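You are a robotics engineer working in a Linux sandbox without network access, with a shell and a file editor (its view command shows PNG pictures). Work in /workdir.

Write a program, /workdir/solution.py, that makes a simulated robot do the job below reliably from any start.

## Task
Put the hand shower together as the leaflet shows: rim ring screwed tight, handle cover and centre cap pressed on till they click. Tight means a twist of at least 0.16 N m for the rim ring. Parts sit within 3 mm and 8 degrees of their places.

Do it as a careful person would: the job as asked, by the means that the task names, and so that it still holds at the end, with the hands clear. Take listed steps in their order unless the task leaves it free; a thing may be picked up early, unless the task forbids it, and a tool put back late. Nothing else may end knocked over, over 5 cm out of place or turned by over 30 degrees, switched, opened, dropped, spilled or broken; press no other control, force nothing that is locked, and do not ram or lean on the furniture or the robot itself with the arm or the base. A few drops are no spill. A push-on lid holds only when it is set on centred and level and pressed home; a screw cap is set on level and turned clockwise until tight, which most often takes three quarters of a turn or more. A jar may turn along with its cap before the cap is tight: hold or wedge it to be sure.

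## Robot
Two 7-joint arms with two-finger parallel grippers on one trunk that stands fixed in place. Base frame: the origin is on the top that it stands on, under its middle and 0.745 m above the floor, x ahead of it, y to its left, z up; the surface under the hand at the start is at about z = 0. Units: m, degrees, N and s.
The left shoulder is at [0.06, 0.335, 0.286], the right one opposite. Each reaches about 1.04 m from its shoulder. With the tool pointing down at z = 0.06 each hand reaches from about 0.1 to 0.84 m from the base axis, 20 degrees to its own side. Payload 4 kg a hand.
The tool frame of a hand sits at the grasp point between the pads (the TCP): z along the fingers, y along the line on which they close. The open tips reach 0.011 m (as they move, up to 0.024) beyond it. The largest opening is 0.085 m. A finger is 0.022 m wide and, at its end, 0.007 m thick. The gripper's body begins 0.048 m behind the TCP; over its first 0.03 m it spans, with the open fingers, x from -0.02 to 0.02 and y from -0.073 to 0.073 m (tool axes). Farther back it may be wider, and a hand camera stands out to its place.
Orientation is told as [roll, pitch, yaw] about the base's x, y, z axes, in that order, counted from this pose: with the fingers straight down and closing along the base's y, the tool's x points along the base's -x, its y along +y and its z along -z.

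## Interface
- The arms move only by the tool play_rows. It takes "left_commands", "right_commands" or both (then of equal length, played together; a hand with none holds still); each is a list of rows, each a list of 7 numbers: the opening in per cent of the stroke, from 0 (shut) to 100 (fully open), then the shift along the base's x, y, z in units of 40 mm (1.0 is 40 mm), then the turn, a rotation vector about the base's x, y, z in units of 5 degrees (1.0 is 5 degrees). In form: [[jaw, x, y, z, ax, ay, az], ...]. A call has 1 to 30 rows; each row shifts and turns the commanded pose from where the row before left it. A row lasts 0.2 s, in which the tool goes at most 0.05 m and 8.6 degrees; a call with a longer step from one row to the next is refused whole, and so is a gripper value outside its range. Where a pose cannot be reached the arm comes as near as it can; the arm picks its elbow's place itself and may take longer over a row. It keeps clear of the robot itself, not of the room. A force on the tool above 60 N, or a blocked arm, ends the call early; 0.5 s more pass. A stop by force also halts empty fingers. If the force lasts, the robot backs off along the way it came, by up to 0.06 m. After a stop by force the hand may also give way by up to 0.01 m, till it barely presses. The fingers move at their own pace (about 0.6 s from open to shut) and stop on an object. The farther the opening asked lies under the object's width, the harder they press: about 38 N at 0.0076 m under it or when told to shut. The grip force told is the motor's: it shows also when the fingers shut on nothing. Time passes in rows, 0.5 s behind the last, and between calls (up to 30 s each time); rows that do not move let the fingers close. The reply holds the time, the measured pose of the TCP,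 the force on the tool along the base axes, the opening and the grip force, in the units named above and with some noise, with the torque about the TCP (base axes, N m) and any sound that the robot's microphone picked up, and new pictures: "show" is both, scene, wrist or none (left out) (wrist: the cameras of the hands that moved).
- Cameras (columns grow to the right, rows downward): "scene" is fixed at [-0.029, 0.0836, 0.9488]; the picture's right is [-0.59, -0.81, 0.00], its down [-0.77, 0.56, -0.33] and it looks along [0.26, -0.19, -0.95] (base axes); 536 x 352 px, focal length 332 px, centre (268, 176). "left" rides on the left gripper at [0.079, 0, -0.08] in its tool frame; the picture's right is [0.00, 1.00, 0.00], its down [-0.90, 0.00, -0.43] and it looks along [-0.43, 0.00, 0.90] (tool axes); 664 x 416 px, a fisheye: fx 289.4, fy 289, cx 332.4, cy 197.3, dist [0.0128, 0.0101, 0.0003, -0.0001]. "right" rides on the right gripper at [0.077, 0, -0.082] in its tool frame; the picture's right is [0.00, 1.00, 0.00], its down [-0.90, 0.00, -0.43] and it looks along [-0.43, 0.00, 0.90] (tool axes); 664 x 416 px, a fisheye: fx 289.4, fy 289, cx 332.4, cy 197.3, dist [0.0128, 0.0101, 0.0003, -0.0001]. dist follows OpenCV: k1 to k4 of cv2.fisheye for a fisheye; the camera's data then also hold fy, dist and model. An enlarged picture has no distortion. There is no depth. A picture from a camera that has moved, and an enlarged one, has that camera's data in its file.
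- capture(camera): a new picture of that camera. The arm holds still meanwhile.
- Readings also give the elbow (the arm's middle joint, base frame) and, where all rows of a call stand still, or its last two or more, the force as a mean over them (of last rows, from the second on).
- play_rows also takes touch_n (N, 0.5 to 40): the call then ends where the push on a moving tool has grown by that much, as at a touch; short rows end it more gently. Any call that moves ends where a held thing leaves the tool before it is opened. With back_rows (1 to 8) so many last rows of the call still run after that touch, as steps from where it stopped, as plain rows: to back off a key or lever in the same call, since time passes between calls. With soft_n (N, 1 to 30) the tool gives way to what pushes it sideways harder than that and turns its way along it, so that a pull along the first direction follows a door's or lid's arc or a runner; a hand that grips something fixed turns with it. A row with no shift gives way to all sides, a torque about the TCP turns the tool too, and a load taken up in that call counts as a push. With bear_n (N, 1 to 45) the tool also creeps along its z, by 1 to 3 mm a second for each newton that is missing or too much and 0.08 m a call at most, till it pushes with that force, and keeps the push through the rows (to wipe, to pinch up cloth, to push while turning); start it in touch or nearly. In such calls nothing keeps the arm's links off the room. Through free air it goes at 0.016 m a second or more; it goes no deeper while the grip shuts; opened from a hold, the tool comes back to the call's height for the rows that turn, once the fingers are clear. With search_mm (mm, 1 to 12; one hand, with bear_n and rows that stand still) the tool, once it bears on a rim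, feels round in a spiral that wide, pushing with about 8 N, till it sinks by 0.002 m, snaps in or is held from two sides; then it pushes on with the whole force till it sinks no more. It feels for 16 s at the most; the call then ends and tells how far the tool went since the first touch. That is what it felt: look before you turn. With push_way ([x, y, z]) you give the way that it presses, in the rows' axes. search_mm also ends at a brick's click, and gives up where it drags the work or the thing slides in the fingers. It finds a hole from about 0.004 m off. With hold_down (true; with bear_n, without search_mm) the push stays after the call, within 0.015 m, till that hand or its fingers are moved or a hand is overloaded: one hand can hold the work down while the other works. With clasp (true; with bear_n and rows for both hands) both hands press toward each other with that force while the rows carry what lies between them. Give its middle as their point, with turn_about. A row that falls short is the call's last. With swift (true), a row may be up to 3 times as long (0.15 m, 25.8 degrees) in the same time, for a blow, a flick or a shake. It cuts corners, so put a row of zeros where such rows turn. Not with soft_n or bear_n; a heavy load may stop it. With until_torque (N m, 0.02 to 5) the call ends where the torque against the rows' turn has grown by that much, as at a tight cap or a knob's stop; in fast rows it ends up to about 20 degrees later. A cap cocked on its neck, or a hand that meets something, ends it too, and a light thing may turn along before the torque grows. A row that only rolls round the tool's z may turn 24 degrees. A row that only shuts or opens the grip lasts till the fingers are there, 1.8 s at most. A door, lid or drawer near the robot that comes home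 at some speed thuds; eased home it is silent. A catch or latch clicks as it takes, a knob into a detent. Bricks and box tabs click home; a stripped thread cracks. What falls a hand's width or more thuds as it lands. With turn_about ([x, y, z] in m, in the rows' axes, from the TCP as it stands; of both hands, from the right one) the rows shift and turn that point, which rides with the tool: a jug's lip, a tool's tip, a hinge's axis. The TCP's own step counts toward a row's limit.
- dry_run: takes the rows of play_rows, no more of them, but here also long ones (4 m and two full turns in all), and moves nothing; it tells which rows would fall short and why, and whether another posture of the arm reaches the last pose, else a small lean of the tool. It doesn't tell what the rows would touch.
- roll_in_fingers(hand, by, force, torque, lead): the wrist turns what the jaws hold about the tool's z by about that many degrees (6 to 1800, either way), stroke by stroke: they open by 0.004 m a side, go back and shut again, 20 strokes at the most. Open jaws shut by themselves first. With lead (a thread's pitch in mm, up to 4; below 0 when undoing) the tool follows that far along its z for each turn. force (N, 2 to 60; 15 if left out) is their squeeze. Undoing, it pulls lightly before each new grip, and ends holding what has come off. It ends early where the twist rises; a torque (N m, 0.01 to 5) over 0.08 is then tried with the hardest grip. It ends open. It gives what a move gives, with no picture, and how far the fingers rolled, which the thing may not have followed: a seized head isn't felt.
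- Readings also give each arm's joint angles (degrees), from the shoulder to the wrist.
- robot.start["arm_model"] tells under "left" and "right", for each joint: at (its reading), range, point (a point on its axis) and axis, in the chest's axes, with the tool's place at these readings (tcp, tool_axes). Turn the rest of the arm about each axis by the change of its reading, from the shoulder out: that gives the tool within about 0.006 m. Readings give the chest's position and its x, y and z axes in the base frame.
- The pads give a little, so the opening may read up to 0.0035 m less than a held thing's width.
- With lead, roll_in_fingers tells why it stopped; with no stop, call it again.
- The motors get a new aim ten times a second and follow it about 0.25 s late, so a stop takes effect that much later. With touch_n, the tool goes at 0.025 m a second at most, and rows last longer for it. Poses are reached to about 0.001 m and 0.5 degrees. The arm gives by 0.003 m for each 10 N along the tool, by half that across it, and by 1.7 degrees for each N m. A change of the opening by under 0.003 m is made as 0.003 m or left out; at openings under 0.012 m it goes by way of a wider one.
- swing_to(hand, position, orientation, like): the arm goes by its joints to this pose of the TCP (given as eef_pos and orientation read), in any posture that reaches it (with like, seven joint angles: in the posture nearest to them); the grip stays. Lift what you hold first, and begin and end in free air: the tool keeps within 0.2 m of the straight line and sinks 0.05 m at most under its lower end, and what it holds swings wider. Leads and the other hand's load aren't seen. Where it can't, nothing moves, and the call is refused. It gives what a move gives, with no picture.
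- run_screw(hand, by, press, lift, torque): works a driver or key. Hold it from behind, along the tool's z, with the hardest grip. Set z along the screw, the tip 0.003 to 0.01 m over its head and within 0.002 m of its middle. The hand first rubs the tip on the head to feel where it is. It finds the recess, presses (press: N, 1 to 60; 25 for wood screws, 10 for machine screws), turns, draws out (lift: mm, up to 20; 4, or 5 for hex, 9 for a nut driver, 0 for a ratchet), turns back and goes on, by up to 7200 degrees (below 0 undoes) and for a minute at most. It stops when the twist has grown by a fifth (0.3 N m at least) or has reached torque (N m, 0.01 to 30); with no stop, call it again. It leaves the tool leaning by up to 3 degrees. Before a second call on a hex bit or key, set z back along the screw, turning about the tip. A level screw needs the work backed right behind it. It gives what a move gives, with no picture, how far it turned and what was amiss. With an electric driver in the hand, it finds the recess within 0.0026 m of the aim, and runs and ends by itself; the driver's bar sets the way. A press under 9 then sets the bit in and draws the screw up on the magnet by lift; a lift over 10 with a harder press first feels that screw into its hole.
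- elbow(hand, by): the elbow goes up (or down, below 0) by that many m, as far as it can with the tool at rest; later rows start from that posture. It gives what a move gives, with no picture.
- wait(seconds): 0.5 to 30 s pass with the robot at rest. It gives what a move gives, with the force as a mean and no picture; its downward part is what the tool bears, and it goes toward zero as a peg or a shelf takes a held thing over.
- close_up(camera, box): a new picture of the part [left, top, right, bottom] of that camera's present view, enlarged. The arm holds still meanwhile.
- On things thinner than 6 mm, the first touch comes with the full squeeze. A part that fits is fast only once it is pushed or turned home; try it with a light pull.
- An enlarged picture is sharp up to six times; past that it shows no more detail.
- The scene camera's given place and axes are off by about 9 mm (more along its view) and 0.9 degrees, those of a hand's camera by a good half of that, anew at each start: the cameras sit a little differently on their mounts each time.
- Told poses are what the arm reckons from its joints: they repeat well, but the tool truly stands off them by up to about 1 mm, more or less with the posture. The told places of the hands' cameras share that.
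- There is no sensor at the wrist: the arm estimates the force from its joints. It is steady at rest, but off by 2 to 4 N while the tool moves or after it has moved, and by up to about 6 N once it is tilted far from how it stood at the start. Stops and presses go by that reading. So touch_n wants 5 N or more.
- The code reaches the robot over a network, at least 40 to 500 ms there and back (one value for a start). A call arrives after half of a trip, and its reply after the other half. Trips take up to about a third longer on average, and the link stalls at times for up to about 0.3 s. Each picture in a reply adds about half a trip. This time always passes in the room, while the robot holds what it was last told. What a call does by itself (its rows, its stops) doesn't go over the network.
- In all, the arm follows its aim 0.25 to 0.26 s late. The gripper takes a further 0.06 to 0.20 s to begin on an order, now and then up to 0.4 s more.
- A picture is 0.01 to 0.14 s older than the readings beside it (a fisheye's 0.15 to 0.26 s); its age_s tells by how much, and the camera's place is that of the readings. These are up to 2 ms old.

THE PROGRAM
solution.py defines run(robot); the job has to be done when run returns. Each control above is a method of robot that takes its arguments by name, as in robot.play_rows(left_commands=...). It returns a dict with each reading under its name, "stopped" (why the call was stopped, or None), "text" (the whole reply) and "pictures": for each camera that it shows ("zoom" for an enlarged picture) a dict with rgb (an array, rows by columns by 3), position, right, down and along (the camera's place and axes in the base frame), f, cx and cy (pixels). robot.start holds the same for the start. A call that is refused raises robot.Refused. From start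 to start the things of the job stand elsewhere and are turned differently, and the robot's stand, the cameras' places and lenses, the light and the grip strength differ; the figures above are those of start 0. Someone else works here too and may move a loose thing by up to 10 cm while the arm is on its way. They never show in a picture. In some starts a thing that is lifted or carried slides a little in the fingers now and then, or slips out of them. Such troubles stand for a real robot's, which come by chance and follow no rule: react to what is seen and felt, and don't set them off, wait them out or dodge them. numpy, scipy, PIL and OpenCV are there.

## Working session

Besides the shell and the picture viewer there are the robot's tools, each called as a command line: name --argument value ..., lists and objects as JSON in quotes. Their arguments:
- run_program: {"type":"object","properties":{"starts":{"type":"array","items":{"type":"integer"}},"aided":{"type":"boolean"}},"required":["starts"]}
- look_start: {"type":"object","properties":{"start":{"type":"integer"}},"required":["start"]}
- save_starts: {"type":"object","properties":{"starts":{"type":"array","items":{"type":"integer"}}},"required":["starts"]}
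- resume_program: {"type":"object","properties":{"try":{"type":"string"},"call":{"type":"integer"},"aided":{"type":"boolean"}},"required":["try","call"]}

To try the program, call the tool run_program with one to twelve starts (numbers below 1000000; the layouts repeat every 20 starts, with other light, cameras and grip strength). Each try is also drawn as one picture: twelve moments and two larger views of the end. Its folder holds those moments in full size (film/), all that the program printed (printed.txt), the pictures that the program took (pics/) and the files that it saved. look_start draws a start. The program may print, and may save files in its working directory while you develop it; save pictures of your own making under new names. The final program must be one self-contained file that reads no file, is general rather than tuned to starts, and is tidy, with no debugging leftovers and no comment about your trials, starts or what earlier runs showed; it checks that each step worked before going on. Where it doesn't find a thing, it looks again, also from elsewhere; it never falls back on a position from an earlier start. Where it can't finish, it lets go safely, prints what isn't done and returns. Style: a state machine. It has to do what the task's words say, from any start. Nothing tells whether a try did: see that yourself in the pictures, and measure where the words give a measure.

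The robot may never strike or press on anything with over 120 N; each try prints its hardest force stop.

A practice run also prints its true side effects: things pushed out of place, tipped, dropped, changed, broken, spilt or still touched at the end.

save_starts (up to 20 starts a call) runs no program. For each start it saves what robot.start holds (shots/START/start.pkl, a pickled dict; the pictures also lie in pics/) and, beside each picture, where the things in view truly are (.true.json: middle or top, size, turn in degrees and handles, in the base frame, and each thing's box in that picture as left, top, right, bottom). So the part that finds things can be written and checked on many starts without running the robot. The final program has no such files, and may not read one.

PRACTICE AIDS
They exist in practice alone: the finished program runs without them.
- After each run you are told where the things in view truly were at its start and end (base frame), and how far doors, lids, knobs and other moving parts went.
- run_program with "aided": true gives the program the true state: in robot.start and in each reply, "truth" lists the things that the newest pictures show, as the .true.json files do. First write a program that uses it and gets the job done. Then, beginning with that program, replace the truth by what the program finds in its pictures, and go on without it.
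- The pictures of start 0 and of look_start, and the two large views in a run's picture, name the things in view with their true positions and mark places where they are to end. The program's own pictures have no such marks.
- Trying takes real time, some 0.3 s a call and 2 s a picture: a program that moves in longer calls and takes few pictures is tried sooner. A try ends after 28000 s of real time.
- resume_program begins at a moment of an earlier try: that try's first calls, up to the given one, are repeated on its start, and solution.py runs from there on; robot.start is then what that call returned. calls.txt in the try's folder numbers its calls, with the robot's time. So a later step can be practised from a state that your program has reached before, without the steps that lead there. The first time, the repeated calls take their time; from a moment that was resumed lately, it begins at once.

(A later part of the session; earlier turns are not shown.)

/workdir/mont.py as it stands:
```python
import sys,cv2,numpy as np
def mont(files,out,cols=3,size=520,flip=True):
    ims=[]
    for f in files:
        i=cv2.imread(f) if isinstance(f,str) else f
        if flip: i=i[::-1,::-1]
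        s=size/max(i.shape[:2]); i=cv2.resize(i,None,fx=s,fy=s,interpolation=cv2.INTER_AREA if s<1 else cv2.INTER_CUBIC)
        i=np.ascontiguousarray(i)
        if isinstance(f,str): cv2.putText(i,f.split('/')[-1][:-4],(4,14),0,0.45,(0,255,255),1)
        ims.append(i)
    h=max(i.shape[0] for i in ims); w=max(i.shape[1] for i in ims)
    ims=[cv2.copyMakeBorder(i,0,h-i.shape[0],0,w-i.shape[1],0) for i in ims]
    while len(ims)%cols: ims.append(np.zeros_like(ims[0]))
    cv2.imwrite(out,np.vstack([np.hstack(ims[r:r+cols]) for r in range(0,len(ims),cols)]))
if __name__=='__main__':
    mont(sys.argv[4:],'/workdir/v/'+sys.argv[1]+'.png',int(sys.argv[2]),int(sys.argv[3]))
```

```bash
cd /workdir; cat build.sh; cat src/70_job.py
```

```text
#!/bin/sh
# ./build.sh [final | "DROPS=2; ASSIST=True"]
cd /workdir
cat src/[1-7]0_*.py > final.py
if [ "$1" = final ]; then cp final.py solution.py; else cat final.py src/90_dev.py | sed "s/^#MODE/$1/" > solution.py; fi
python3 -m py_compile solution.py && wc -l solution.py


# ---------------------------------------------------------------- the job

class State(Enum):
    FIND_BOARD = auto()
    SURVEY = auto()
    APPROACH = auto()
    PICK = auto()
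    SET_ASIDE = auto()
    ALIGN = auto()
    INSERT = auto()
    TIGHTEN = auto()
    PRESS = auto()
    CHECK = auto()
    CHECK_SEAL = auto()
    RECOVER = auto()
    FINISH = auto()


class Trouble(Exception):
    """A step did not go as it should."""


MISFITS = (ValueError, RuntimeError, cv2.error)     # what a fit raises on a picture that makes no sense
TROUBLE_LIMIT = 14
VISIT_LIMIT = 150
SEATED = 2.2 * MM
MISSING = -3.0 * MM
TIP_GIVE = 0.8 * MM
VIEWS = ((0, -30, 0.31), (0, 20, 0.34), (-230, 60, 0.30), (230, 60, 0.30))     # u and v (mm) and height


class Job:
    """One method for each state; each returns the state that follows."""

    def __init__(self, robot):
        self.robot = robot
        self.hands = [Hand(robot, 'left'), Hand(robot, 'right')]
        self.hand = self.hands[0]
        self.todo = list(PARTS)
        self.body = None        # the cup's rim, with the board's axes
        self.lying = {}         # where each loose part was last seen
        self.bulky = []         # obstacles beside the board
        self.grasp = None
        self.held = None        # the held part's pose in the tool's frame
        self.held_gap = 0.0
        self.begin_part()

    def begin_part(self):
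        self.visits = self.troubles = self.looks = self.misses = self.presses = self.asides = 0
        self.checked = 0        # the count of troubles when it was last looked at in its place
        self.handled = False    # it has been lifted
        self.placed = False     # it has been let into its place
        self.screwed = False    # it is screwed tight
        self.rejected = False   # it is at its place, but does not sit right
        self.refuted = []       # places where the part was thought to lie and didn't
        self.blocked = []       # grasps that didn't work
        self.taken = []         # places where something stood in the way

    def run(self):
        state = State.FIND_BOARD
        while state is not State.FINISH:
            self.visits += 1
            try:
                state = getattr(self, state.name.lower())()
            except (Trouble, self.robot.Refused, *MISFITS) as trouble:
                print(f'{self.kind.name}: {trouble}')
                self.troubles += 1
                state = State.RECOVER
            if self.troubles > TROUBLE_LIMIT or self.visits > VISIT_LIMIT:
                state = State.FINISH
        self.finish()

    # -- what is known

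    @property
    def kind(self):
        return self.todo[0]

    @property
    def board(self):
        return Pose.flat(self.body.xy(*np.negative(CUP_ON_BOARD)), 0.0, self.body.yaw)

    @property
    def cup_shape(self):
        return OPEN_CUP if RING in self.todo else RINGED_CUP

    @property
    def seat(self):
        """Where the present part belongs."""
        xy = self.body.xy(*CHANNEL_ON_BODY) if self.kind.long else self.body.centre
        return Pose(at(xy, self.kind.seat * MM), self.body.turn)

    def seat_heading(self, hand):
        """Along the handle for long parts; for round ones near the present heading, with the wrist at ease."""
        xy = self.seat.centre
        if self.kind.long:
            return min((self.body.yaw, self.body.yaw + 180), key=lambda heading: abs(hand.roll(xy, heading)))
        return hand.azimuth(xy) + float(np.clip(hand.roll(xy, hand.heading), -45, 45))

    def seat_strain(self, hand):
        return strain(hand, self.seat.centre, self.seat_heading(hand))

    def placer(self):
        """The hand that suits the seat."""
        return min(self.hands, key=lambda hand: self.seat_strain(hand) + 5.0 * (hand is not self.hand))

    def obstacles(self, stand=True):
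        others = [stone for kind, pose in self.lying.items() if kind is not self.kind for stone in footprint(kind, pose)]
        return np.array(fixtures(self.board, RING not in self.todo, stand) + others + self.bulky + self.taken)

    def on_stand(self, pose):
        return self.kind is SEAL and np.linalg.norm(pose.centre[:2] - self.board.xy(*STAND_ON_BOARD)) < 15 * MM

    def on_seat(self, pose):
        return np.linalg.norm((pose.centre - self.seat.centre)[:2]) < 15 * MM

    def outside(self, xy):
        """How far this place lies beyond the board's edge."""
        return (np.abs(self.board.local(at(xy, 0.0))[:2]) - [0.29, 0.125]).max()

    def beside_body(self, points):
        """How far these places lie beyond the body's outline."""
        u, v, _ = np.moveaxis(self.body.local(points), -1, 0)
        return np.minimum(np.hypot(u, v) - 31 * MM, np.maximum(np.abs(u - 0.1) - 0.072, np.abs(v) - 17 * MM))

    def rests(self, guess):
        """The heights at which the present part's middle may rest level at about this place."""
        if self.on_stand(guess):
            return [STAND_TOP]
        if self.on_seat(guess):
            return [guess.centre[2]]
        outside = self.outside(guess.centre)
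        floors = [BOARD_TOP] * bool(outside < 12 * MM) + [0.0] * bool(outside > -5 * MM)
        return [floor + self.kind.size[2] * MM / 2 for floor in floors]

    @property
    def clicked(self):
        return any(hand.snapped for hand in self.hands)

    def possible(self, pose):
        """Whether the present part can lie like this: not in the table or the board, nor in the filled cup."""
        kind = self.kind
        floor = BOARD_TOP * (self.outside(pose.centre) < -kind.size[0] * MM / 2)
        if pose.centre[2] - half_height(kind, pose.turn) < floor - 5 * MM:
            return False
        u, v, z = self.body.local(pose.carry(kind.patch)).T
        return NOZZLE in self.todo or not np.any((np.hypot(u, v) < (30 if kind is CAP else 24) * MM) & (z < -3 * MM))

    def holding(self):
        return self.held is not None and self.hand.gap > max(self.held_gap - 5 * MM, self.held_gap / 2)

    # -- moving

    def go(self, *place, **options):
        """A move through free air that has to arrive, with the held part still there."""
        for _ in range(3):
            stop = self.hand.move(*place, **options)
            self.confirm_hold()
            if stop is None:
                self.hand.trim()
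                return
            if 'left the tool' not in stop:
                break
        raise Trouble(f'the move ended early ({stop})')

    def confirm_hold(self):
        if self.held is not None and not self.holding():
            self.held = None
            raise Trouble('it slipped out of the fingers')

    def rise(self, gap=None):
        """Goes straight up till the fingers and what they hold are above everything on the board."""
        hand, z = self.hand, TRAVEL_Z
        if gap is not None:
            hand.grip(gap)
        if self.held is not None:
            z = max(z, CLEAR_Z + half_height(self.kind, hand.turn * self.held.turn) - hand.turn.apply(self.held.centre)[2])
        self.go(z=max(z, hand.aim[2]), step=0.02)
        if hand.lean != UPRIGHT and (self.held is None or hand.lean[1] < 0):
            self.go(lean=UPRIGHT)

    def look_from(self, xy, z, heading, **options):
        """Brings the hand to rest as near to this viewpoint as the arm allows."""
        far = min(REACH[1], np.sqrt(0.72 ** 2 - (z + 0.03) ** 2))
        self.go(self.hand.aloof(self.hand.within(xy, REACH[0] + 0.01, far)), z, heading, rest=2, **options)

    def use(self, hand):
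        """Makes this the working hand, with the other one out of the way and its camera calibrated."""
        if hand is not self.hand or hand.parked:
            self.hand.park()
            self.hand = hand
            hand.swing(hand.within(self.body.centre, far=0.6), hand.azimuth(self.body.centre))
        if hand.mount is None:
            self.calibrate()

    def calibrate(self):
        """Finds the camera's true place on the hand from views of the cup with the wrist turned."""
        hand, shape, cup = self.hand, self.cup_shape, self.body
        ahead = hand.azimuth(cup.centre)
        self.look_from(cup.centre[:2] - 0.06 * way(ahead), 0.19, ahead, gap=STROKE)
        pictures = [hand.view(cup.centre, 0.075)]
        board = np.median(pictures[0].colours(cup.carry(disc_patch(42, 60, -32))) / pictures[0].tint, axis=0)
        hand.tint = BOARD_COLOUR / (board / board.sum())
        cup = sweep(pictures, shape, along_sight(pictures[0], cup, (-10, 0, 10)), 40, 1.2)
        sight = cup.centre - pictures[0].place
        cup = Pose(cup.centre + sight * (RIM_TOP - cup.centre[2]) / sight[2], cup.turn)
< truncated lines 255-445 >
...l self.lying[kind]
        if kind is RING and self.on_seat(pose) and pose.centre[2] < RING.entered * MM and pose.tilt < 10:
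            if not self.rejected:
                return State.TIGHTEN
            hand.screw(-1080.0)
        self.refuted, self.handled, self.placed, self.screwed, self.rejected = [], True, False, False, False
        for other in self.hands:
            other.snapped = False
        self.go(z=hand.aim[2] + 27 * MM, step=0.01, rest=1)
        self.rise()
        return State.ALIGN if plain and np.isfinite(self.seat_strain(hand)) else State.SET_ASIDE

    def free_spots(self, obstacles):
        """Places on the board as (cost, xy), best first: clear ones that suit this hand and one that reaches the seat."""
        hand, board, placer, options = self.hand, self.board, self.placer(), []
        radius = max(self.kind.size[0] * MM / 2, 0.042 * (self.kind is SEAL), 0.025)
        for u, v in product(range(-255, 256, 15), range(-105, 106, 15)):
            xy = board.xy(u, v)
            room = min(room_at(at(xy, BOARD_TOP + MM)[None], obstacles), 0.3 - abs(u) * MM, 0.135 - abs(v) * MM) - radius
            cost = crowding(room - 18 * MM) + 10 * np.linalg.norm(xy - hand.place[:2])
            options.append((cost + sum(strain(other, xy, other.azimuth(xy), 0.65) for other in (hand, placer)), xy))
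        return sorted(options, key=lambda option: option[0])

    def resting_place(self, lean):
        """Where the held part is to lie, and how the hand stands to lay it there with this lean."""
        hand, held, obstacles, placer = self.hand, self.held, self.obstacles(), self.placer()
        leaning = about_z(0.0, lean)
        up = (leaning * held.turn).apply([0.0, 0.0, 1.0])
        topple = 0.35 * self.kind.size[0] * MM * (1 - up[2]) * (up[2] > 0.05) * at(way(bearing(up)), 0.0)
        offset = topple - leaning.apply(held.centre + [0.0, 0.0, tip_length(hand.gap)])
        tips, best = BOARD_TOP + dip(lean, hand.gap), (np.inf, None, None)
        for cost, spot in self.free_spots(obstacles):
            for heading in range(0, 360, 15) if cost + 1 < best[0] else ():
                grasp = Grasp(spot + about_z(heading).apply(offset)[:2], heading, tips, hand.gap, lean=lean)
                awkward = max(grasp.strain(hand), strain(hand, grasp.place, heading))
                total = cost + 3 * (min(awkward, 100.0) + min(strain(placer, spot, heading), 1.0))
                if total < best[0]:
                    best = min(best, (total + grasp.crowding(obstacles), spot, grasp), key=lambda option: option[0])
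        if best[1] is None:
            raise Trouble('there is no room for it')
        return best[1:]

    def set_aside(self):
        """Lays the held part on a clear place of the board to be taken anew, upright or nearer to that than it was."""
        hand, kind, held = self.hand, self.kind, self.held
        tilt = Pose(hand.place, hand.turn * held.turn).tilt
        lean = righting(kind, held, hand.gap) if tilt > STEEP else hand.lean
        spot, grasp = self.resting_place(lean)
        taken, self.taken = self.taken, self.taken + stones(Pose.flat(spot, 0.0), (0, 0), (0, 0), 20, 30)
        self.go(grasp.place[:2], heading=grasp.heading, lean=UPRIGHT if tilt > STEEP else lean)
        self.go(lean=lean)
        level = max(BOARD_TOP + half_height(kind, hand.turn * held.turn) - hand.turn.apply(held.centre)[2], grasp.place[2] - MM)
        self.go(z=level + 22 * MM, step=0.015)
        hand.lower(grasp.place[2] - 4 * MM, 2 * MM)
        if hand.place[2] > level + (7 if tilt < 20 else 18) * MM:
            raise Trouble('the place for it is taken')
        self.held, self.taken = None, taken
        self.asides += 1
        left = Pose(hand.tool.carry(held.centre), hand.turn * held.turn)
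        self.lying[kind] = left if left.slant > 86 else Pose.flat(spot, BOARD_TOP + kind.size[2] * MM / 2, left.yaw)
        self.rise(hand.gap + 11 * MM)
        return State.APPROACH

    def viewpoint(self):
        """Where the hand stops to look at the seat: beside it, with the held part over clear board."""
        hand, seat, obstacles = self.hand, self.seat.centre[:2], self.obstacles()
        if self.kind.long:
            heading = self.seat_heading(hand)
            options = [(seat - 0.072 * way(heading) + side * way(heading + 90), heading) for side in (-0.05, 0.05)]
        else:
            options = [(seat - 0.07 * way(heading), heading) for heading in hand.azimuth(seat) + np.arange(-75, 76, 15)]

        def cost(option):
            xy, heading = option
            under = Pose.flat(xy, 0.0, heading).carry(self.held.centre * [1.0, 1.0, 0.0]) + [0.0, 0.0, BOARD_TOP + MM]
            short = max(self.kind.size[1] * MM / 2 + 5 * MM - room_at(under[None], obstacles), 0.0)
            return short / (5 * MM) + min(strain(hand, xy, heading), 100.0) + 30 * np.linalg.norm(xy - hand.place[:2])

        return min(options, key=cost)

    def find_seat(self):
        """Looks past the held part at the place where it belongs, and renews the body's pose."""
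        hand, kind = self.hand, self.kind
        xy, heading = self.viewpoint()
        self.look_from(xy, TRAVEL_Z, heading)
        if kind.long:
            guess = Pose(at(self.seat.centre, WALL_TOP), self.body.turn)
            picture = hand.view(guess.centre, 0.058)
            rough = sweep([picture], CHANNEL, turned(guess, np.arange(-2, 2.1, 0.5)), 5, 0.3)
            rough = Pose(guess.carry(np.clip(guess.local(rough.centre), [-MM, -1, 0], [MM, 1, 0])), rough.turn)
            sighting = settle([picture], CHANNEL, rough, (1, 1, 0, 0, 0, 1), (1.2, 0.7, 0.5), guess.turn)
        else:
            picture = hand.view(self.body.centre, 0.042)
            rough = sweep([picture], self.cup_shape, [self.body], 8, 0.3)
            sighting = settle([picture], self.cup_shape, rough, (1, 1, 0, 0, 0, 0), (0.5, 0.4))
        if sighting.support < 0.4:
            self.set_aside()
            self.body = None
            raise Trouble('the shower body is not where it was')
        self.body = Pose(at(sighting.pose.xy(-CHANNEL_ON_BODY[0] * kind.long, 0), RIM_TOP), sighting.pose.turn)

    def measure_held(self):
        """Measures how the part sits in the fingers. Returns whether it is level and held deep enough."""
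        hand, kind, shape = self.hand, self.kind, self.kind.shaded or self.kind.shape
        guess = Pose(hand.tool.carry(self.held.centre), hand.turn)
        picture = hand.view(guess.centre, kind.size[0] * MM / 2 + 0.012)
        rough = sweep([picture], shape, along_sight(picture, guess, (0, -2, 2, 4, 6, 8)), 6, 0.5)
        free = settle([picture], shape, rough, (2, 2, 3, 3 * (kind is SEAL), 4, 2 * kind.long), frame=hand.turn)
        if free.support < 0.7 * kind.sure:
            return False
        pose = free.pose
        sight = pose.centre - picture.place
        drop = guess.centre[2] - pose.centre[2]
        if abs(drop) < 2.5 * MM and pose.tilt < 3:
            pose = Pose.flat(pose.centre + 0.6 * sight * drop / sight[2], pose.centre[2] + 0.6 * drop, pose.yaw)
            pose = settle([picture], shape, pose, (1, 1, 0, 0, 0, kind.long), (0.6, 0.5)).pose
        self.held = Pose(hand.tool.local(pose.centre), hand.turn.inv() * pose.turn)
        return pose.tilt < (3.5 if kind.long else 5) and pose.centre[2] + kind.size[2] * MM / 2 > hand.tips + 2 * MM

    def align(self):
        """Carries the part to the body, and measures both."""
        self.find_seat()
        return State.INSERT if self.measure_held() or self.asides % 4 == 3 else State.SET_ASIDE

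    def entered(self):
        self.confirm_hold()
        return self.hand.place[2] + self.held.centre[2] < self.kind.entered * MM

    def insert(self):
        """Lowers the part into its place, feeling for the way in if it catches."""
        hand, kind, seat, held = self.hand, self.kind, self.seat, self.held
        heading = hand.heading
        if kind.long:
            heading += wrap(2 * (seat.yaw - held.yaw - heading)) / 2
        xy = seat.centre[:2] - about_z(heading).apply(held.centre)[:2]
        self.go(xy, TRAVEL_Z, heading)
        for shift in (0, 1, -1, 2, -2, 3, -3) if kind.long else (0,):
            hand.arrive(xy + shift * MM * way(heading), (kind.entry + 3) * MM - held.centre[2])
            self.confirm_hold()
            hand.lower(max((kind.seat - 3) * MM - held.centre[2], hand.aim[2] - 30 * MM))
            if self.entered():
                break
        if not kind.long and not self.entered():
            hand.move(rest=2, bear_n=20.0 if kind is CAP else 10.0, search_mm=3.0)
            hand.resync()
        if not self.entered():
            self.misses += 1
            raise Trouble('it does not go in')
        if kind is RING:
            return State.TIGHTEN
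        self.held, self.placed = None, True
        self.rise(hand.gap + 10 * MM)
        return State.PRESS if kind.clicks and not self.clicked else State.CHECK

    def tighten(self):
        """Screws the ring down till its twist rises, and rises again at once."""
        hand, self.held, self.placed = self.hand, None, True
        for _ in range(7):
            if hand.screw(420.0) < 30 and 'twist' in hand.text:
                self.screwed = True
                self.rise()
                return State.CHECK
        self.reject(self.seat, 'it does not get tight')

    def feel_top(self):
        """Lowers the fingertips onto the part in its place. Returns how much too high they stop."""
        hand, kind, xy = self.hand, self.kind, self.seat.centre[:2]
        tip = tip_length(kind.probe * MM)
        top = (kind.seat + kind.size[2] / 2) * MM + tip - TIP_GIVE
        self.go(xy, TRAVEL_Z, self.seat_heading(hand), gap=kind.probe * MM, rest=2)
        hand.arrive(xy, 70 * MM + tip)
        for force in (TOUCH, 2 * TOUCH):
            if not hand.lower(top - 5 * MM, 2 * MM, force) or hand.place[2] < top + SEATED:
                break
        return hand.place[2] - top

    def reject(self, pose, why):
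        """Marks the part in its place to be taken out again."""
        self.lying[self.kind], self.placed, self.rejected = pose, False, True
        raise Trouble(why)

    def press(self):
        """Presses the part home with the shut fingers, harder step by step, till it snaps."""
        hand = self.hand
        excess = self.feel_top()
        if MISSING < excess < 7 * MM:
            idle, limit = hand.push, hand.aim[2] - 25 * MM
            while not self.clicked and hand.push - idle < 50 and hand.aim[2] > limit:
                if hand.move(z=hand.aim[2] - (3.0 if hand.push - idle < 35 else 1.2) * MM, step=1.5 * MM, rest=1):
                    break
        self.rise()
        if self.clicked:
            return State.CHECK
        self.presses += 1
        if excess > MISSING and self.presses % 2 == 0:
            self.reject(self.seat, 'it does not click')
        raise Trouble('it does not click')

    def check(self):
        """Feels whether the part sits at its height, and is fastened if it has to be."""
        kind = self.kind
        self.use(self.placer())
        if kind is SEAL:
            return State.CHECK_SEAL
        excess = self.feel_top()
        self.rise()
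        self.placed = excess > MISSING
        if not self.placed:
            raise Trouble('it is not in its place')
        if kind.clicks and not self.clicked and excess < 7 * MM:
            return State.PRESS
        pose = Pose(self.seat.centre + [0.0, 0.0, excess], self.seat.turn)
        if kind is RING and not self.screwed and excess < 7 * MM:
            self.lying[kind], self.placed = pose, False
            return State.APPROACH
        if excess > SEATED:
            self.reject(pose, 'it does not sit right')
        return self.next_part()

    def check_seal(self):
        """Looks whether the seal lies round the cup. If one side has caught on the rim, the fingers spread it off."""
        hand, seat = self.hand, self.seat
        heading = self.seat_heading(hand)
        self.look_from(seat.centre[:2] - hand.eye[0] * way(heading), TRAVEL_Z, heading, gap=STROKE)
        seated = settle([hand.view(seat.centre, 0.045)], SEATED_SEAL, seat, (1, 1, 0, 0, 0, 0))
        if seated.support > 0.75 and np.linalg.norm(seated.pose.centre - seat.centre) < SEATED:
            return self.next_part()
        pose = self.inspect(seat)
        self.placed, self.checked = pose is not None, self.troubles + 1
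        if not self.placed:
            raise Trouble('it is not in its place')
        offset = pose.centre - seat.centre
        if np.linalg.norm(offset) < SEATED and pose.tilt <= LEVEL:
            return self.next_part()
        self.misses += 1
        if self.misses % 4 == 0 or not self.on_seat(pose):
            self.reject(pose, 'it does not sit right')
        across = bearing(pose.up if pose.tilt > LEVEL else offset) + 90
        heading = min((across, across + 180), key=lambda h: abs(hand.roll(seat.centre, h)))
        self.go(seat.centre[:2], TRAVEL_Z, heading, gap=11 * MM, rest=2)
        hand.arrive(seat.centre[:2], 66 * MM + tip_length(11 * MM))
        hand.lower(47 * MM + tip_length(11 * MM))
        hand.move(z=hand.aim[2] - 1.5 * MM, gap=38 * MM, rest=3)
        self.rise(20 * MM)
        return State.CHECK_SEAL

    def next_part(self):
        self.todo.pop(0)
        self.begin_part()
        return State.APPROACH if self.todo else State.FINISH

    def get_clear(self):
        """Goes up from the board; fingers that do not hold the part open first."""
        hand = self.hand
        hand.refresh()
        if not self.holding():
            self.held = None
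            if hand.gap < STROKE - 20 * MM and not hand.parked:
                hand.grip(hand.gap + 10 * MM)
        self.rise()

    def recover(self):
        """Gets clear, and goes on from what the hand holds."""
        self.get_clear()
        if self.body is None:
            return State.FIND_BOARD
        if self.held is not None:
            return State.ALIGN if self.misses % 2 and self.held.tilt <= LEVEL else State.SET_ASIDE
        return State.APPROACH

    def put_down(self):
        """Lays down what is held: on a clear place, or else right under the hand."""
        if self.held is not None and self.body is not None:
            with suppress(Trouble, self.robot.Refused):
                self.set_aside()
        if self.held is not None:
            self.hand.lower(tip_length(self.hand.gap), 4 * MM)
            self.held = None
            self.rise(self.hand.gap + 10 * MM)

    def finish(self):
        """Lets go of anything that is held, clears the hands away and tells what is not done."""
        for step in (self.get_clear, self.put_down, self.hand.park):
            with suppress(Trouble, self.robot.Refused):
                step()
        print('Not done: ' + ', '.join(kind.name for kind in self.todo) if self.todo else 'The hand shower is assembled.')


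def run(robot):
    Job(robot).run()
```

```bash
cd /workdir && python3 mont.py chk 3 520 runs/051_start188/pics/061_zoom.png runs/051_start188/pics/096_zoom.png runs/051_start188/pics/097_zoom.png runs/051_start186/pics/035_zoom.png runs/051_start186/pics/079_zoom.png runs/051_start186/pics/080_zoom.png; ls runs/051_start180/pics/*.png | xargs -n1 basename | tr '\n' ' '; cat lg.sh; sed -n 1,80p src/90_dev.py
```

```text
000_left.png 000_right.png 000_scene.png 009_left.png 012_zoom.png 014_zoom.png 017_zoom.png 019_zoom.png 022_left.png 025_zoom.png 036_zoom.png 037_zoom.png 059_zoom.png 071_zoom.png 072_zoom.png 108_zoom.png 111_zoom.png 113_zoom.png 115_zoom.png 118_zoom.png 120_zoom.png 134_zoom.png 136_zoom.png 157_zoom.png 170_zoom.png 171_zoom.png 192_zoom.png 205_zoom.png 206_zoom.png 226_zoom.png 238_zoom.png 239_zoom.png 260_zoom.png 278_zoom.png 291_zoom.png 292_zoom.png 303_zoom.png 305_zoom.png 318_zoom.png 319_zoom.png 345_zoom.png 357_zoom.png 358_zoom.png #!/bin/sh
# lg.sh run_start pattern [width]
grep -vE "^\[[0-9]+ [0-9]+s\] +(fit|lower|play_rows|swing_to|roll_in)" runs/$1/log.txt | sed -E 's/\.0([],])/\1/g; s/, /,/g; s/bead cartridge/CART/; s/handle cover/COVER/; s/swirl wheel/WHEEL/; s/spreader plate/SPR/; s/nozzle plate/NOZ/; s/rim seal/SEAL/; s/rim ring/RING/; s/centre cap/CAP/' | grep -E "$2" | cut -c1-${3:-190}


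# ======== development hooks
import pickle as _pk
_LOG=open('log.txt','w'); _N=[0]; _J=[None]; _T={}; _CLK=[0]; _CALLS=[0]
def _log(*a): print(f'[{_CALLS[0]} {_CLK[0]:.0f}s]',*a,file=_LOG,flush=True)
def _mm(v,d=1): return np.round(np.asarray(v)*1000,d).tolist()
class _Robot:
    def __init__(s,r): s._r=r; s.start=r.start; s.Refused=r.Refused
    def __getattr__(s,n):
        f=getattr(s._r,n)
        def g(**k):
            r=f(**k); _CALLS[0]+=1; _CLK[0]=r.get('clock',_CLK[0])
            for t in r.get('truth') or []: _T[t['name']]=t
            extra=[l for l in r['text'].split('\n') if not re.match(r'(clock|left_|right_|chest|picture|scene|left|right|zoom|truth|stops so far)',l) and l.strip()]
            if n not in('capture','close_up') and (extra or r['stopped']): _log('   ',n,{a:b for a,b in k.items() if 'commands' not in a and a not in('like',)},'->',' | '.join(extra)[:330])
            return r
        return g
class _Plain(_Robot):
    def __getattr__(s,n): return getattr(s._r,n)
_settle=settle
def settle(pictures,shape,start,*a,**k):
    s=_settle(pictures,shape,start,*a,**k); _LAST.append((pictures,shape,s)); return s
_LAST=[]
def _dump(tag):
    seen={}
    for pictures,shape,s in _LAST:
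        for p in pictures: seen[id(p)]=(p,shape,s)
    for p,shape,s in seen.values():
        if type(p) is not Picture: continue
        im=np.ascontiguousarray(p.rgb[...,::-1].copy())
        for e in shape:
            for q in traced(p,e,s.pose)[1]:
                if abs(q).max()<1e4: cv2.circle(im,(int(q[0]*8),int(q[1]*8)),7,(0,255,255),-1,cv2.LINE_AA,3)
        _N[0]+=1; cv2.imwrite(f'o{_N[0]:03d}_{tag}.jpg',im)
        _pk.dump(dict(rgb=cv2.imencode('.png',p.rgb)[1],f=p.f,fy=p.fy,cx=p.cx,cy=p.cy,dist=p.dist,place=p.place,axes=p.axes,tint=p.tint,centre=s.pose.centre,quat=s.pose.turn.as_quat(),truth=dict(_T),tool=(_J[0].hand.place,_J[0].hand.turn.as_quat(),_J[0].hand.gap)),open(f'o{_N[0]:03d}_{tag}.pkl','wb')) if KEEP else None
    for pictures,shape,s in _LAST[-3:]:
        _log(f'      fit {tag} o{_N[0]:03d} c={_mm(s.pose.centre)} tilt={s.pose.tilt:.1f} yaw={s.pose.yaw:.1f} sup={s.support:.2f}')
    _LAST.clear()
def _truth(k):
    t=_T.get(k.name); return '' if not t else f"TRUE {_mm(t.get('centre',[0,0,0]),0)} tilt {t['tilt']} yaw {t['yaw']}"
def _hook(name):
    f=getattr(Job,name)
    def g(s,*a,**k):
        _J[0]=s; kind=s.todo[0] if s.todo else CAP; r=None
        try:
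            r=f(s,*a,**k); return r
        except Exception as e:
            r=f'!! {e}'; raise
        finally:
            if name=='calibrate': del _LAST[:-1]
            _dump(name+'_'+kind.name.split()[0]+kind.name.split()[1][0]); h=s.hand; x=''
            if name=='calibrate' and h.mount is not None: x=f'mount {_mm(h.mount[:3])} {np.round(np.degrees(h.mount[3:]),2).tolist()}'
            if name=='approach' and s.grasp: x=f'grasp {s.grasp.hand.side} hd {s.grasp.heading:.0f} tips {s.grasp.tips*1000:.1f} cost {s.grasp.cost:.1f}'
            if name in('pick','measure_held') and s.held: x=f'held {_mm(s.held.centre)} tilt {s.held.tilt:.1f} yaw {s.held.yaw:.1f}'
            if name=='survey': x=str({k.name[:6]:_mm(p.centre[:2],0) for k,p in s.lying.items()})
            if name=='feel_top' and isinstance(r,float): r=round(r*1000,1)
            if name=='find_seat' and s.body: x=f'seat {_mm(s.seat.centre)}'
            _log(f"{name} {kind.name} -> {getattr(r,'name',r) if not isinstance(r,Pose) else 'pose'} | {h.side[0]} {_mm(h.place)} hd {h.heading:.0f} gap {h.gap*1000:.1f} {x} {_truth(kind)}")
    setattr(Job,name,g)
for _n in [s.name.lower() for s in State]+['calibrate','confirm','find_seat','measure_held','feel_top']:
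    if _n!='align': _hook(_n)
_lower=Hand.lower
def _lw(s,z,*a):
    p=s.place.copy(); r=_lower(s,z,*a); j=_J[0]
    _log(f'      lower from {_mm(p)} to {z*1000:.1f}: touch={r} at {_mm(s.place)} tips {s.tips*1000:.1f}'+(f' part z {(s.place[2]+j.held.centre[2])*1000:.1f}' if j and j.held else '')); return r
Hand.lower=_lw
KEEP=False
_VIEWS=[]
_view=Hand.view
def _vw(s,*a):
    p=_view(s,*a); _VIEWS.append(p); del _VIEWS[:-6]; return p
Hand.view=_vw
def _ser(p): return dict(rgb=cv2.imencode('.png',p.rgb)[1],f=p.f,fy=p.fy,cx=p.cx,cy=p.cy,dist=p.dist,place=p.place,axes=p.axes,tint=p.tint)
def _ps(p): return None if p is None else (p.centre,p.turn.as_quat())
def _save(tag,s,**k):
    _N[0]+=1; _pk.dump(dict(kind=s.kind.name,pics=[_ser(p) for p in _VIEWS],truth=dict(_T),body=_ps(s.body),todo=[k.name for k in s.todo],lying={k.name:_ps(p) for k,p in s.lying.items()},**k),open(f'd{_N[0]:03d}_{tag}.pkl','wb')); return _N[0]
class _Skip(Exception): pass
_inspect=Job.inspect
def _insp(s,guess):
```

View /workdir/v/chk.png

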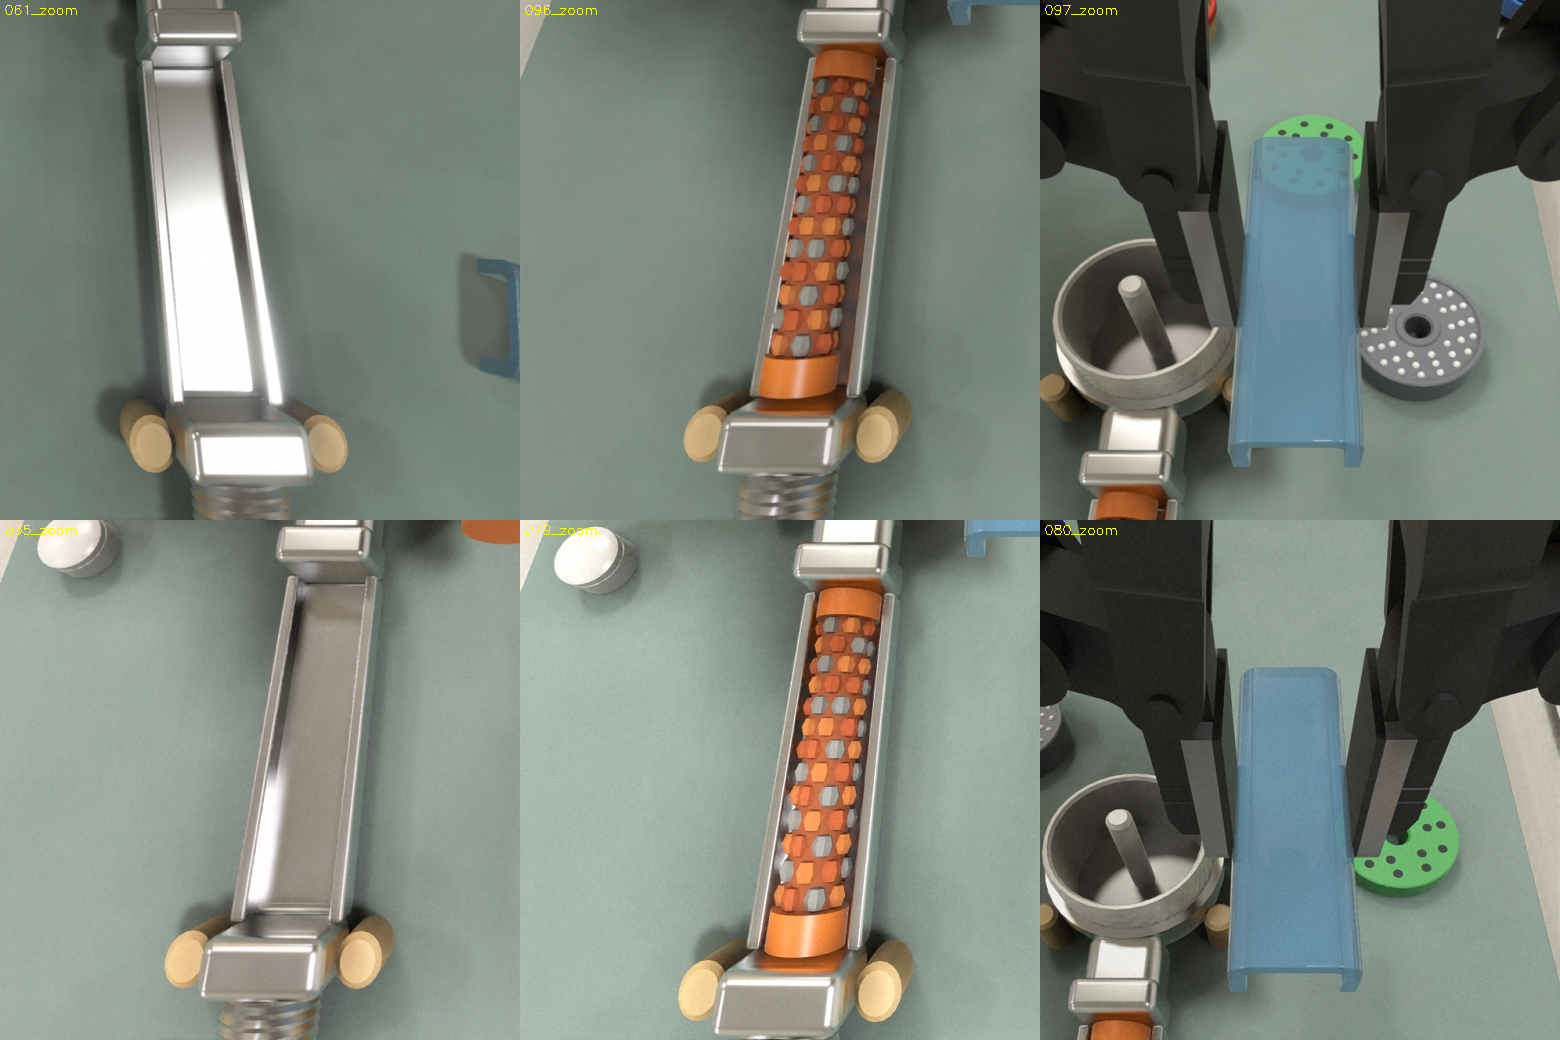

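```bash
cd /workdir && python3 mont.py chk2 3 520 runs/051_start186/pics/141_zoom.png runs/051_start186/pics/176_zoom.png runs/051_start186/pics/232_zoom.png runs/051_start188/pics/167_zoom.png runs/051_start188/pics/199_zoom.png runs/051_start188/pics/231_zoom.png; awk '{printf "%s:%s(%.1f)%s  ", $1,$2,$2-p,($4=="play_rows"?"":$4); p=$2} END{print ""}' runs/051_start180/calls.txt | fold -w 200
```

```text
1:1.1(1.1)  2:2.6(1.5)  3:3.5(0.9)  4:11.7(8.2)swing_to  5:23.6(11.9)swing_to  6:25.0(1.4)  7:25.2(0.2)capture  8:30.2(5.0)  9:30.4(0.2)close_up  10:34.3(3.9)  11:34.5(0.2)close_up  12:38.0(3.5)  13:3
8.3(0.3)close_up  14:41.8(3.5)  15:42.0(0.2)close_up  16:48.0(6.0)  17:48.2(0.2)capture  18:57.7(9.5)  19:58.0(0.3)close_up  20:59.9(1.9)  21:61.8(1.9)  22:63.0(1.2)  23:65.3(2.3)  24:67.1(1.8)  25:68
.6(1.5)  26:69.8(1.2)  27:71.7(1.9)  28:72.0(0.3)close_up  29:72.5(0.5)close_up  30:74.1(1.6)  31:75.8(1.7)  32:77.0(1.2)  33:78.2(1.2)  34:82.3(4.1)  35:84.5(2.2)  36:86.0(1.5)  37:87.8(1.8)  38:88.9
(1.1)  39:90.1(1.2)  40:91.2(1.1)  41:92.4(1.2)  42:93.5(1.1)  43:99.0(5.5)  44:100.4(1.4)  45:103.0(2.6)  46:103.2(0.2)close_up  47:105.3(2.1)  48:107.3(2.0)  49:108.4(1.1)  50:111.0(2.6)  51:112.9(1
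.9)  52:114.5(1.6)  53:115.6(1.1)  54:118.2(2.6)  55:118.4(0.2)close_up  56:119.0(0.6)close_up  57:120.5(1.5)  58:122.3(1.8)  59:123.5(1.2)  60:124.6(1.1)  61:125.8(1.2)  62:126.9(1.1)  63:130.3(3.4) 
 64:132.1(1.8)  65:133.4(1.3)  66:134.8(1.4)  67:135.9(1.1)  68:137.1(1.2)  69:138.2(1.1)  70:139.4(1.2)  71:140.5(1.1)  72:145.3(4.8)  73:146.7(1.4)  74:148.0(1.3)  75:149.4(1.4)  76:150.7(1.3)  77:1
52.1(1.4)  78:153.4(1.3)  79:154.6(1.2)  80:159.5(4.9)  81:160.8(1.3)  82:163.2(2.4)  83:169.1(5.9)swing_to  84:175.0(5.9)swing_to  85:177.4(2.4)  86:177.6(0.2)close_up  87:181.4(3.8)  88:181.7(0.3)cl
ose_up  89:185.2(3.5)  90:185.4(0.2)close_up  91:188.9(3.5)  92:189.2(0.3)close_up  93:195.4(6.2)  94:195.7(0.3)close_up  95:197.5(1.8)  96:197.7(0.2)close_up  97:210.5(12.8)  98:212.6(2.1)  99:213.8(
1.2)  100:214.9(1.1)  101:217.3(2.4)  102:218.6(1.3)  103:220.2(1.6)  104:221.4(1.2)wait  105:223.0(1.6)  106:224.5(1.5)  107:226.6(2.1)  108:226.8(0.2)close_up  109:229.8(3.0)  110:230.1(0.3)close_up
  111:241.6(11.5)  112:243.8(2.2)  113:244.9(1.1)  114:246.1(1.2)  115:247.2(1.1)  116:248.4(1.2)  117:251.6(3.2)  118:253.5(1.9)  119:255.1(1.6)  120:256.4(1.3)  121:259.2(2.8)  122:260.1(0.9)  123:2
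61.5(1.4)  124:265.5(4.0)  125:267.2(1.7)  126:268.8(1.6)  127:270.2(1.4)  128:270.5(0.3)close_up  129:272.2(1.7)  130:274.2(2.0)  131:275.3(1.1)  132:276.5(1.2)  133:277.6(1.1)  134:278.8(1.2)  135:2
81.1(2.3)  136:282.9(1.8)  137:284.4(1.5)  138:285.8(1.4)  139:288.3(2.5)  140:288.6(0.3)close_up  141:289.1(0.5)close_up  142:290.5(1.4)  143:291.9(1.4)  144:293.0(1.1)  145:294.1(1.1)  146:295.3(1.2
)  147:296.4(1.1)  148:299.9(3.5)  149:301.6(1.7)  150:302.8(1.2)  151:304.1(1.3)  152:305.3(1.2)  153:306.4(1.1)  154:307.6(1.2)  155:308.8(1.2)  156:309.9(1.1)  157:315.6(5.7)  158:317.0(1.4)  159:3
18.8(1.8)  160:319.1(0.3)close_up  161:320.7(1.6)  162:322.7(2.0)  163:323.8(1.1)  164:325.0(1.2)  165:326.1(1.1)  166:327.3(1.2)  167:329.6(2.3)  168:331.4(1.8)  169:332.9(1.5)  170:334.3(1.4)  171:3
38.2(3.9)  172:338.5(0.3)close_up  173:339.1(0.6)close_up  174:340.7(1.6)  175:342.1(1.4)  176:343.2(1.1)  177:344.4(1.2)  178:345.5(1.1)  179:346.6(1.1)  180:350.1(3.5)  181:351.8(1.7)  182:353.0(1.2
)  183:354.9(1.9)  184:356.1(1.2)  185:357.2(1.1)  186:358.4(1.2)  187:359.5(1.1)  188:360.7(1.2)  189:365.6(4.9)  190:367.0(1.4)  191:369.2(2.2)  192:369.5(0.3)close_up  193:371.0(1.5)  194:373.0(2.0
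)  195:374.1(1.1)  196:375.3(1.2)  197:376.4(1.1)  198:378.8(2.4)  199:380.7(1.9)  200:382.3(1.6)  201:383.6(1.3)  202:386.4(2.8)  203:386.6(0.2)close_up  204:387.2(0.6)close_up  205:388.8(1.6)  206:3
90.2(1.4)  207:391.3(1.1)  208:392.5(1.2)  209:393.6(1.1)  210:394.8(1.2)  211:398.4(3.6)  212:400.1(1.7)  213:401.3(1.2)  214:402.6(1.3)  215:403.8(1.2)  216:404.9(1.1)  217:406.1(1.2)  218:407.2(1.1
)  219:408.4(1.2)  220:412.1(3.7)  221:413.2(1.1)  222:415.6(2.4)  223:415.9(0.3)close_up  224:417.7(1.8)  225:419.6(1.9)  226:421.6(2.0)  227:422.7(1.1)  228:425.5(2.8)  229:427.2(1.7)  230:428.8(1.6
)  231:430.1(1.3)  232:431.5(1.4)  233:432.5(1.0)  234:434.0(1.5)  235:437.4(3.4)  236:439.1(1.7)  237:440.7(1.6)  238:442.6(1.9)  239:444.2(1.6)  240:444.5(0.3)close_up  241:446.2(1.7)  242:448.2(2.0
)  243:449.4(1.2)  244:450.5(1.1)  245:451.7(1.2)  246:452.8(1.1)  247:456.3(3.5)  248:458.0(1.7)  249:459.6(1.6)  250:460.9(1.3)  251:463.3(2.4)  252:463.6(0.3)close_up  253:464.1(0.5)close_up  254:4
65.8(1.7)  255:467.3(1.5)  256:468.5(1.2)  257:469.6(1.1)  258:470.8(1.2)  259:471.9(1.1)  260:474.0(2.1)  261:475.9(1.9)  262:477.1(1.2)  263:478.8(1.7)  264:479.1(0.3)close_up  265:481.3(2.2)  266:4
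81.6(0.3)close_up  267:483.5(1.9)  268:485.5(2.0)  269:486.6(1.1)  270:487.8(1.2)  271:488.9(1.1)  272:490.1(1.2)  273:492.4(2.3)  274:494.2(1.8)  275:495.8(1.6)  276:497.3(1.5)  277:499.8(2.5)  278:5
00.1(0.3)close_up  279:500.7(0.6)close_up  280:502.1(1.4)  281:503.7(1.6)  282:504.9(1.2)  283:506.0(1.1)  284:507.1(1.1)  285:509.9(2.8)  286:543.8(33.9)roll_in_fingers  287:583.3(39.5)roll_in_finger
s  288:595.3(12.0)roll_in_fingers  289:596.7(1.4)  290:598.0(1.3)  291:599.4(1.4)  292:600.5(1.1)  293:601.7(1.2)  294:602.9(1.2)  295:604.0(1.1)  296:607.5(3.5)  297:608.7(1.2)  298:611.2(2.5)  299:6
16.6(5.4)swing_to  300:622.3(5.7)swing_to  301:625.5(3.2)  302:625.8(0.3)close_up  303:627.7(1.9)  304:629.7(2.0)  305:630.9(1.2)  306:632.0(1.1)  307:633.2(1.2)  308:634.3(1.1)  309:636.9(2.6)  310:6
38.8(1.9)  311:640.4(1.6)  312:641.5(1.1)  313:645.1(3.6)  314:645.3(0.2)close_up  315:645.9(0.6)close_up  316:647.5(1.6)  317:648.9(1.4)  318:650.0(1.1)  319:651.2(1.2)  320:652.4(1.2)  321:653.5(1.1
)  322:656.0(2.5)  323:657.8(1.8)  324:658.9(1.1)  325:660.9(2.0)  326:662.0(1.1)  327:663.2(1.2)  328:664.3(1.1)  329:665.5(1.2)  330:666.6(1.1)  331:669.1(2.5)  332:670.5(1.4)  333:671.8(1.3)  334:6
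73.0(1.2)  335:674.3(1.3)  336:675.5(1.2)  337:676.6(1.1)  338:677.8(1.2)  339:678.9(1.1)  340:680.1(1.2)  341:682.6(2.5)  342:683.7(1.1)  343:685.0(1.3)wait  344:686.5(1.5)  345:687.5(1.0)  346:690.0
(2.5)  347:696.4(6.4)swing_to  
```

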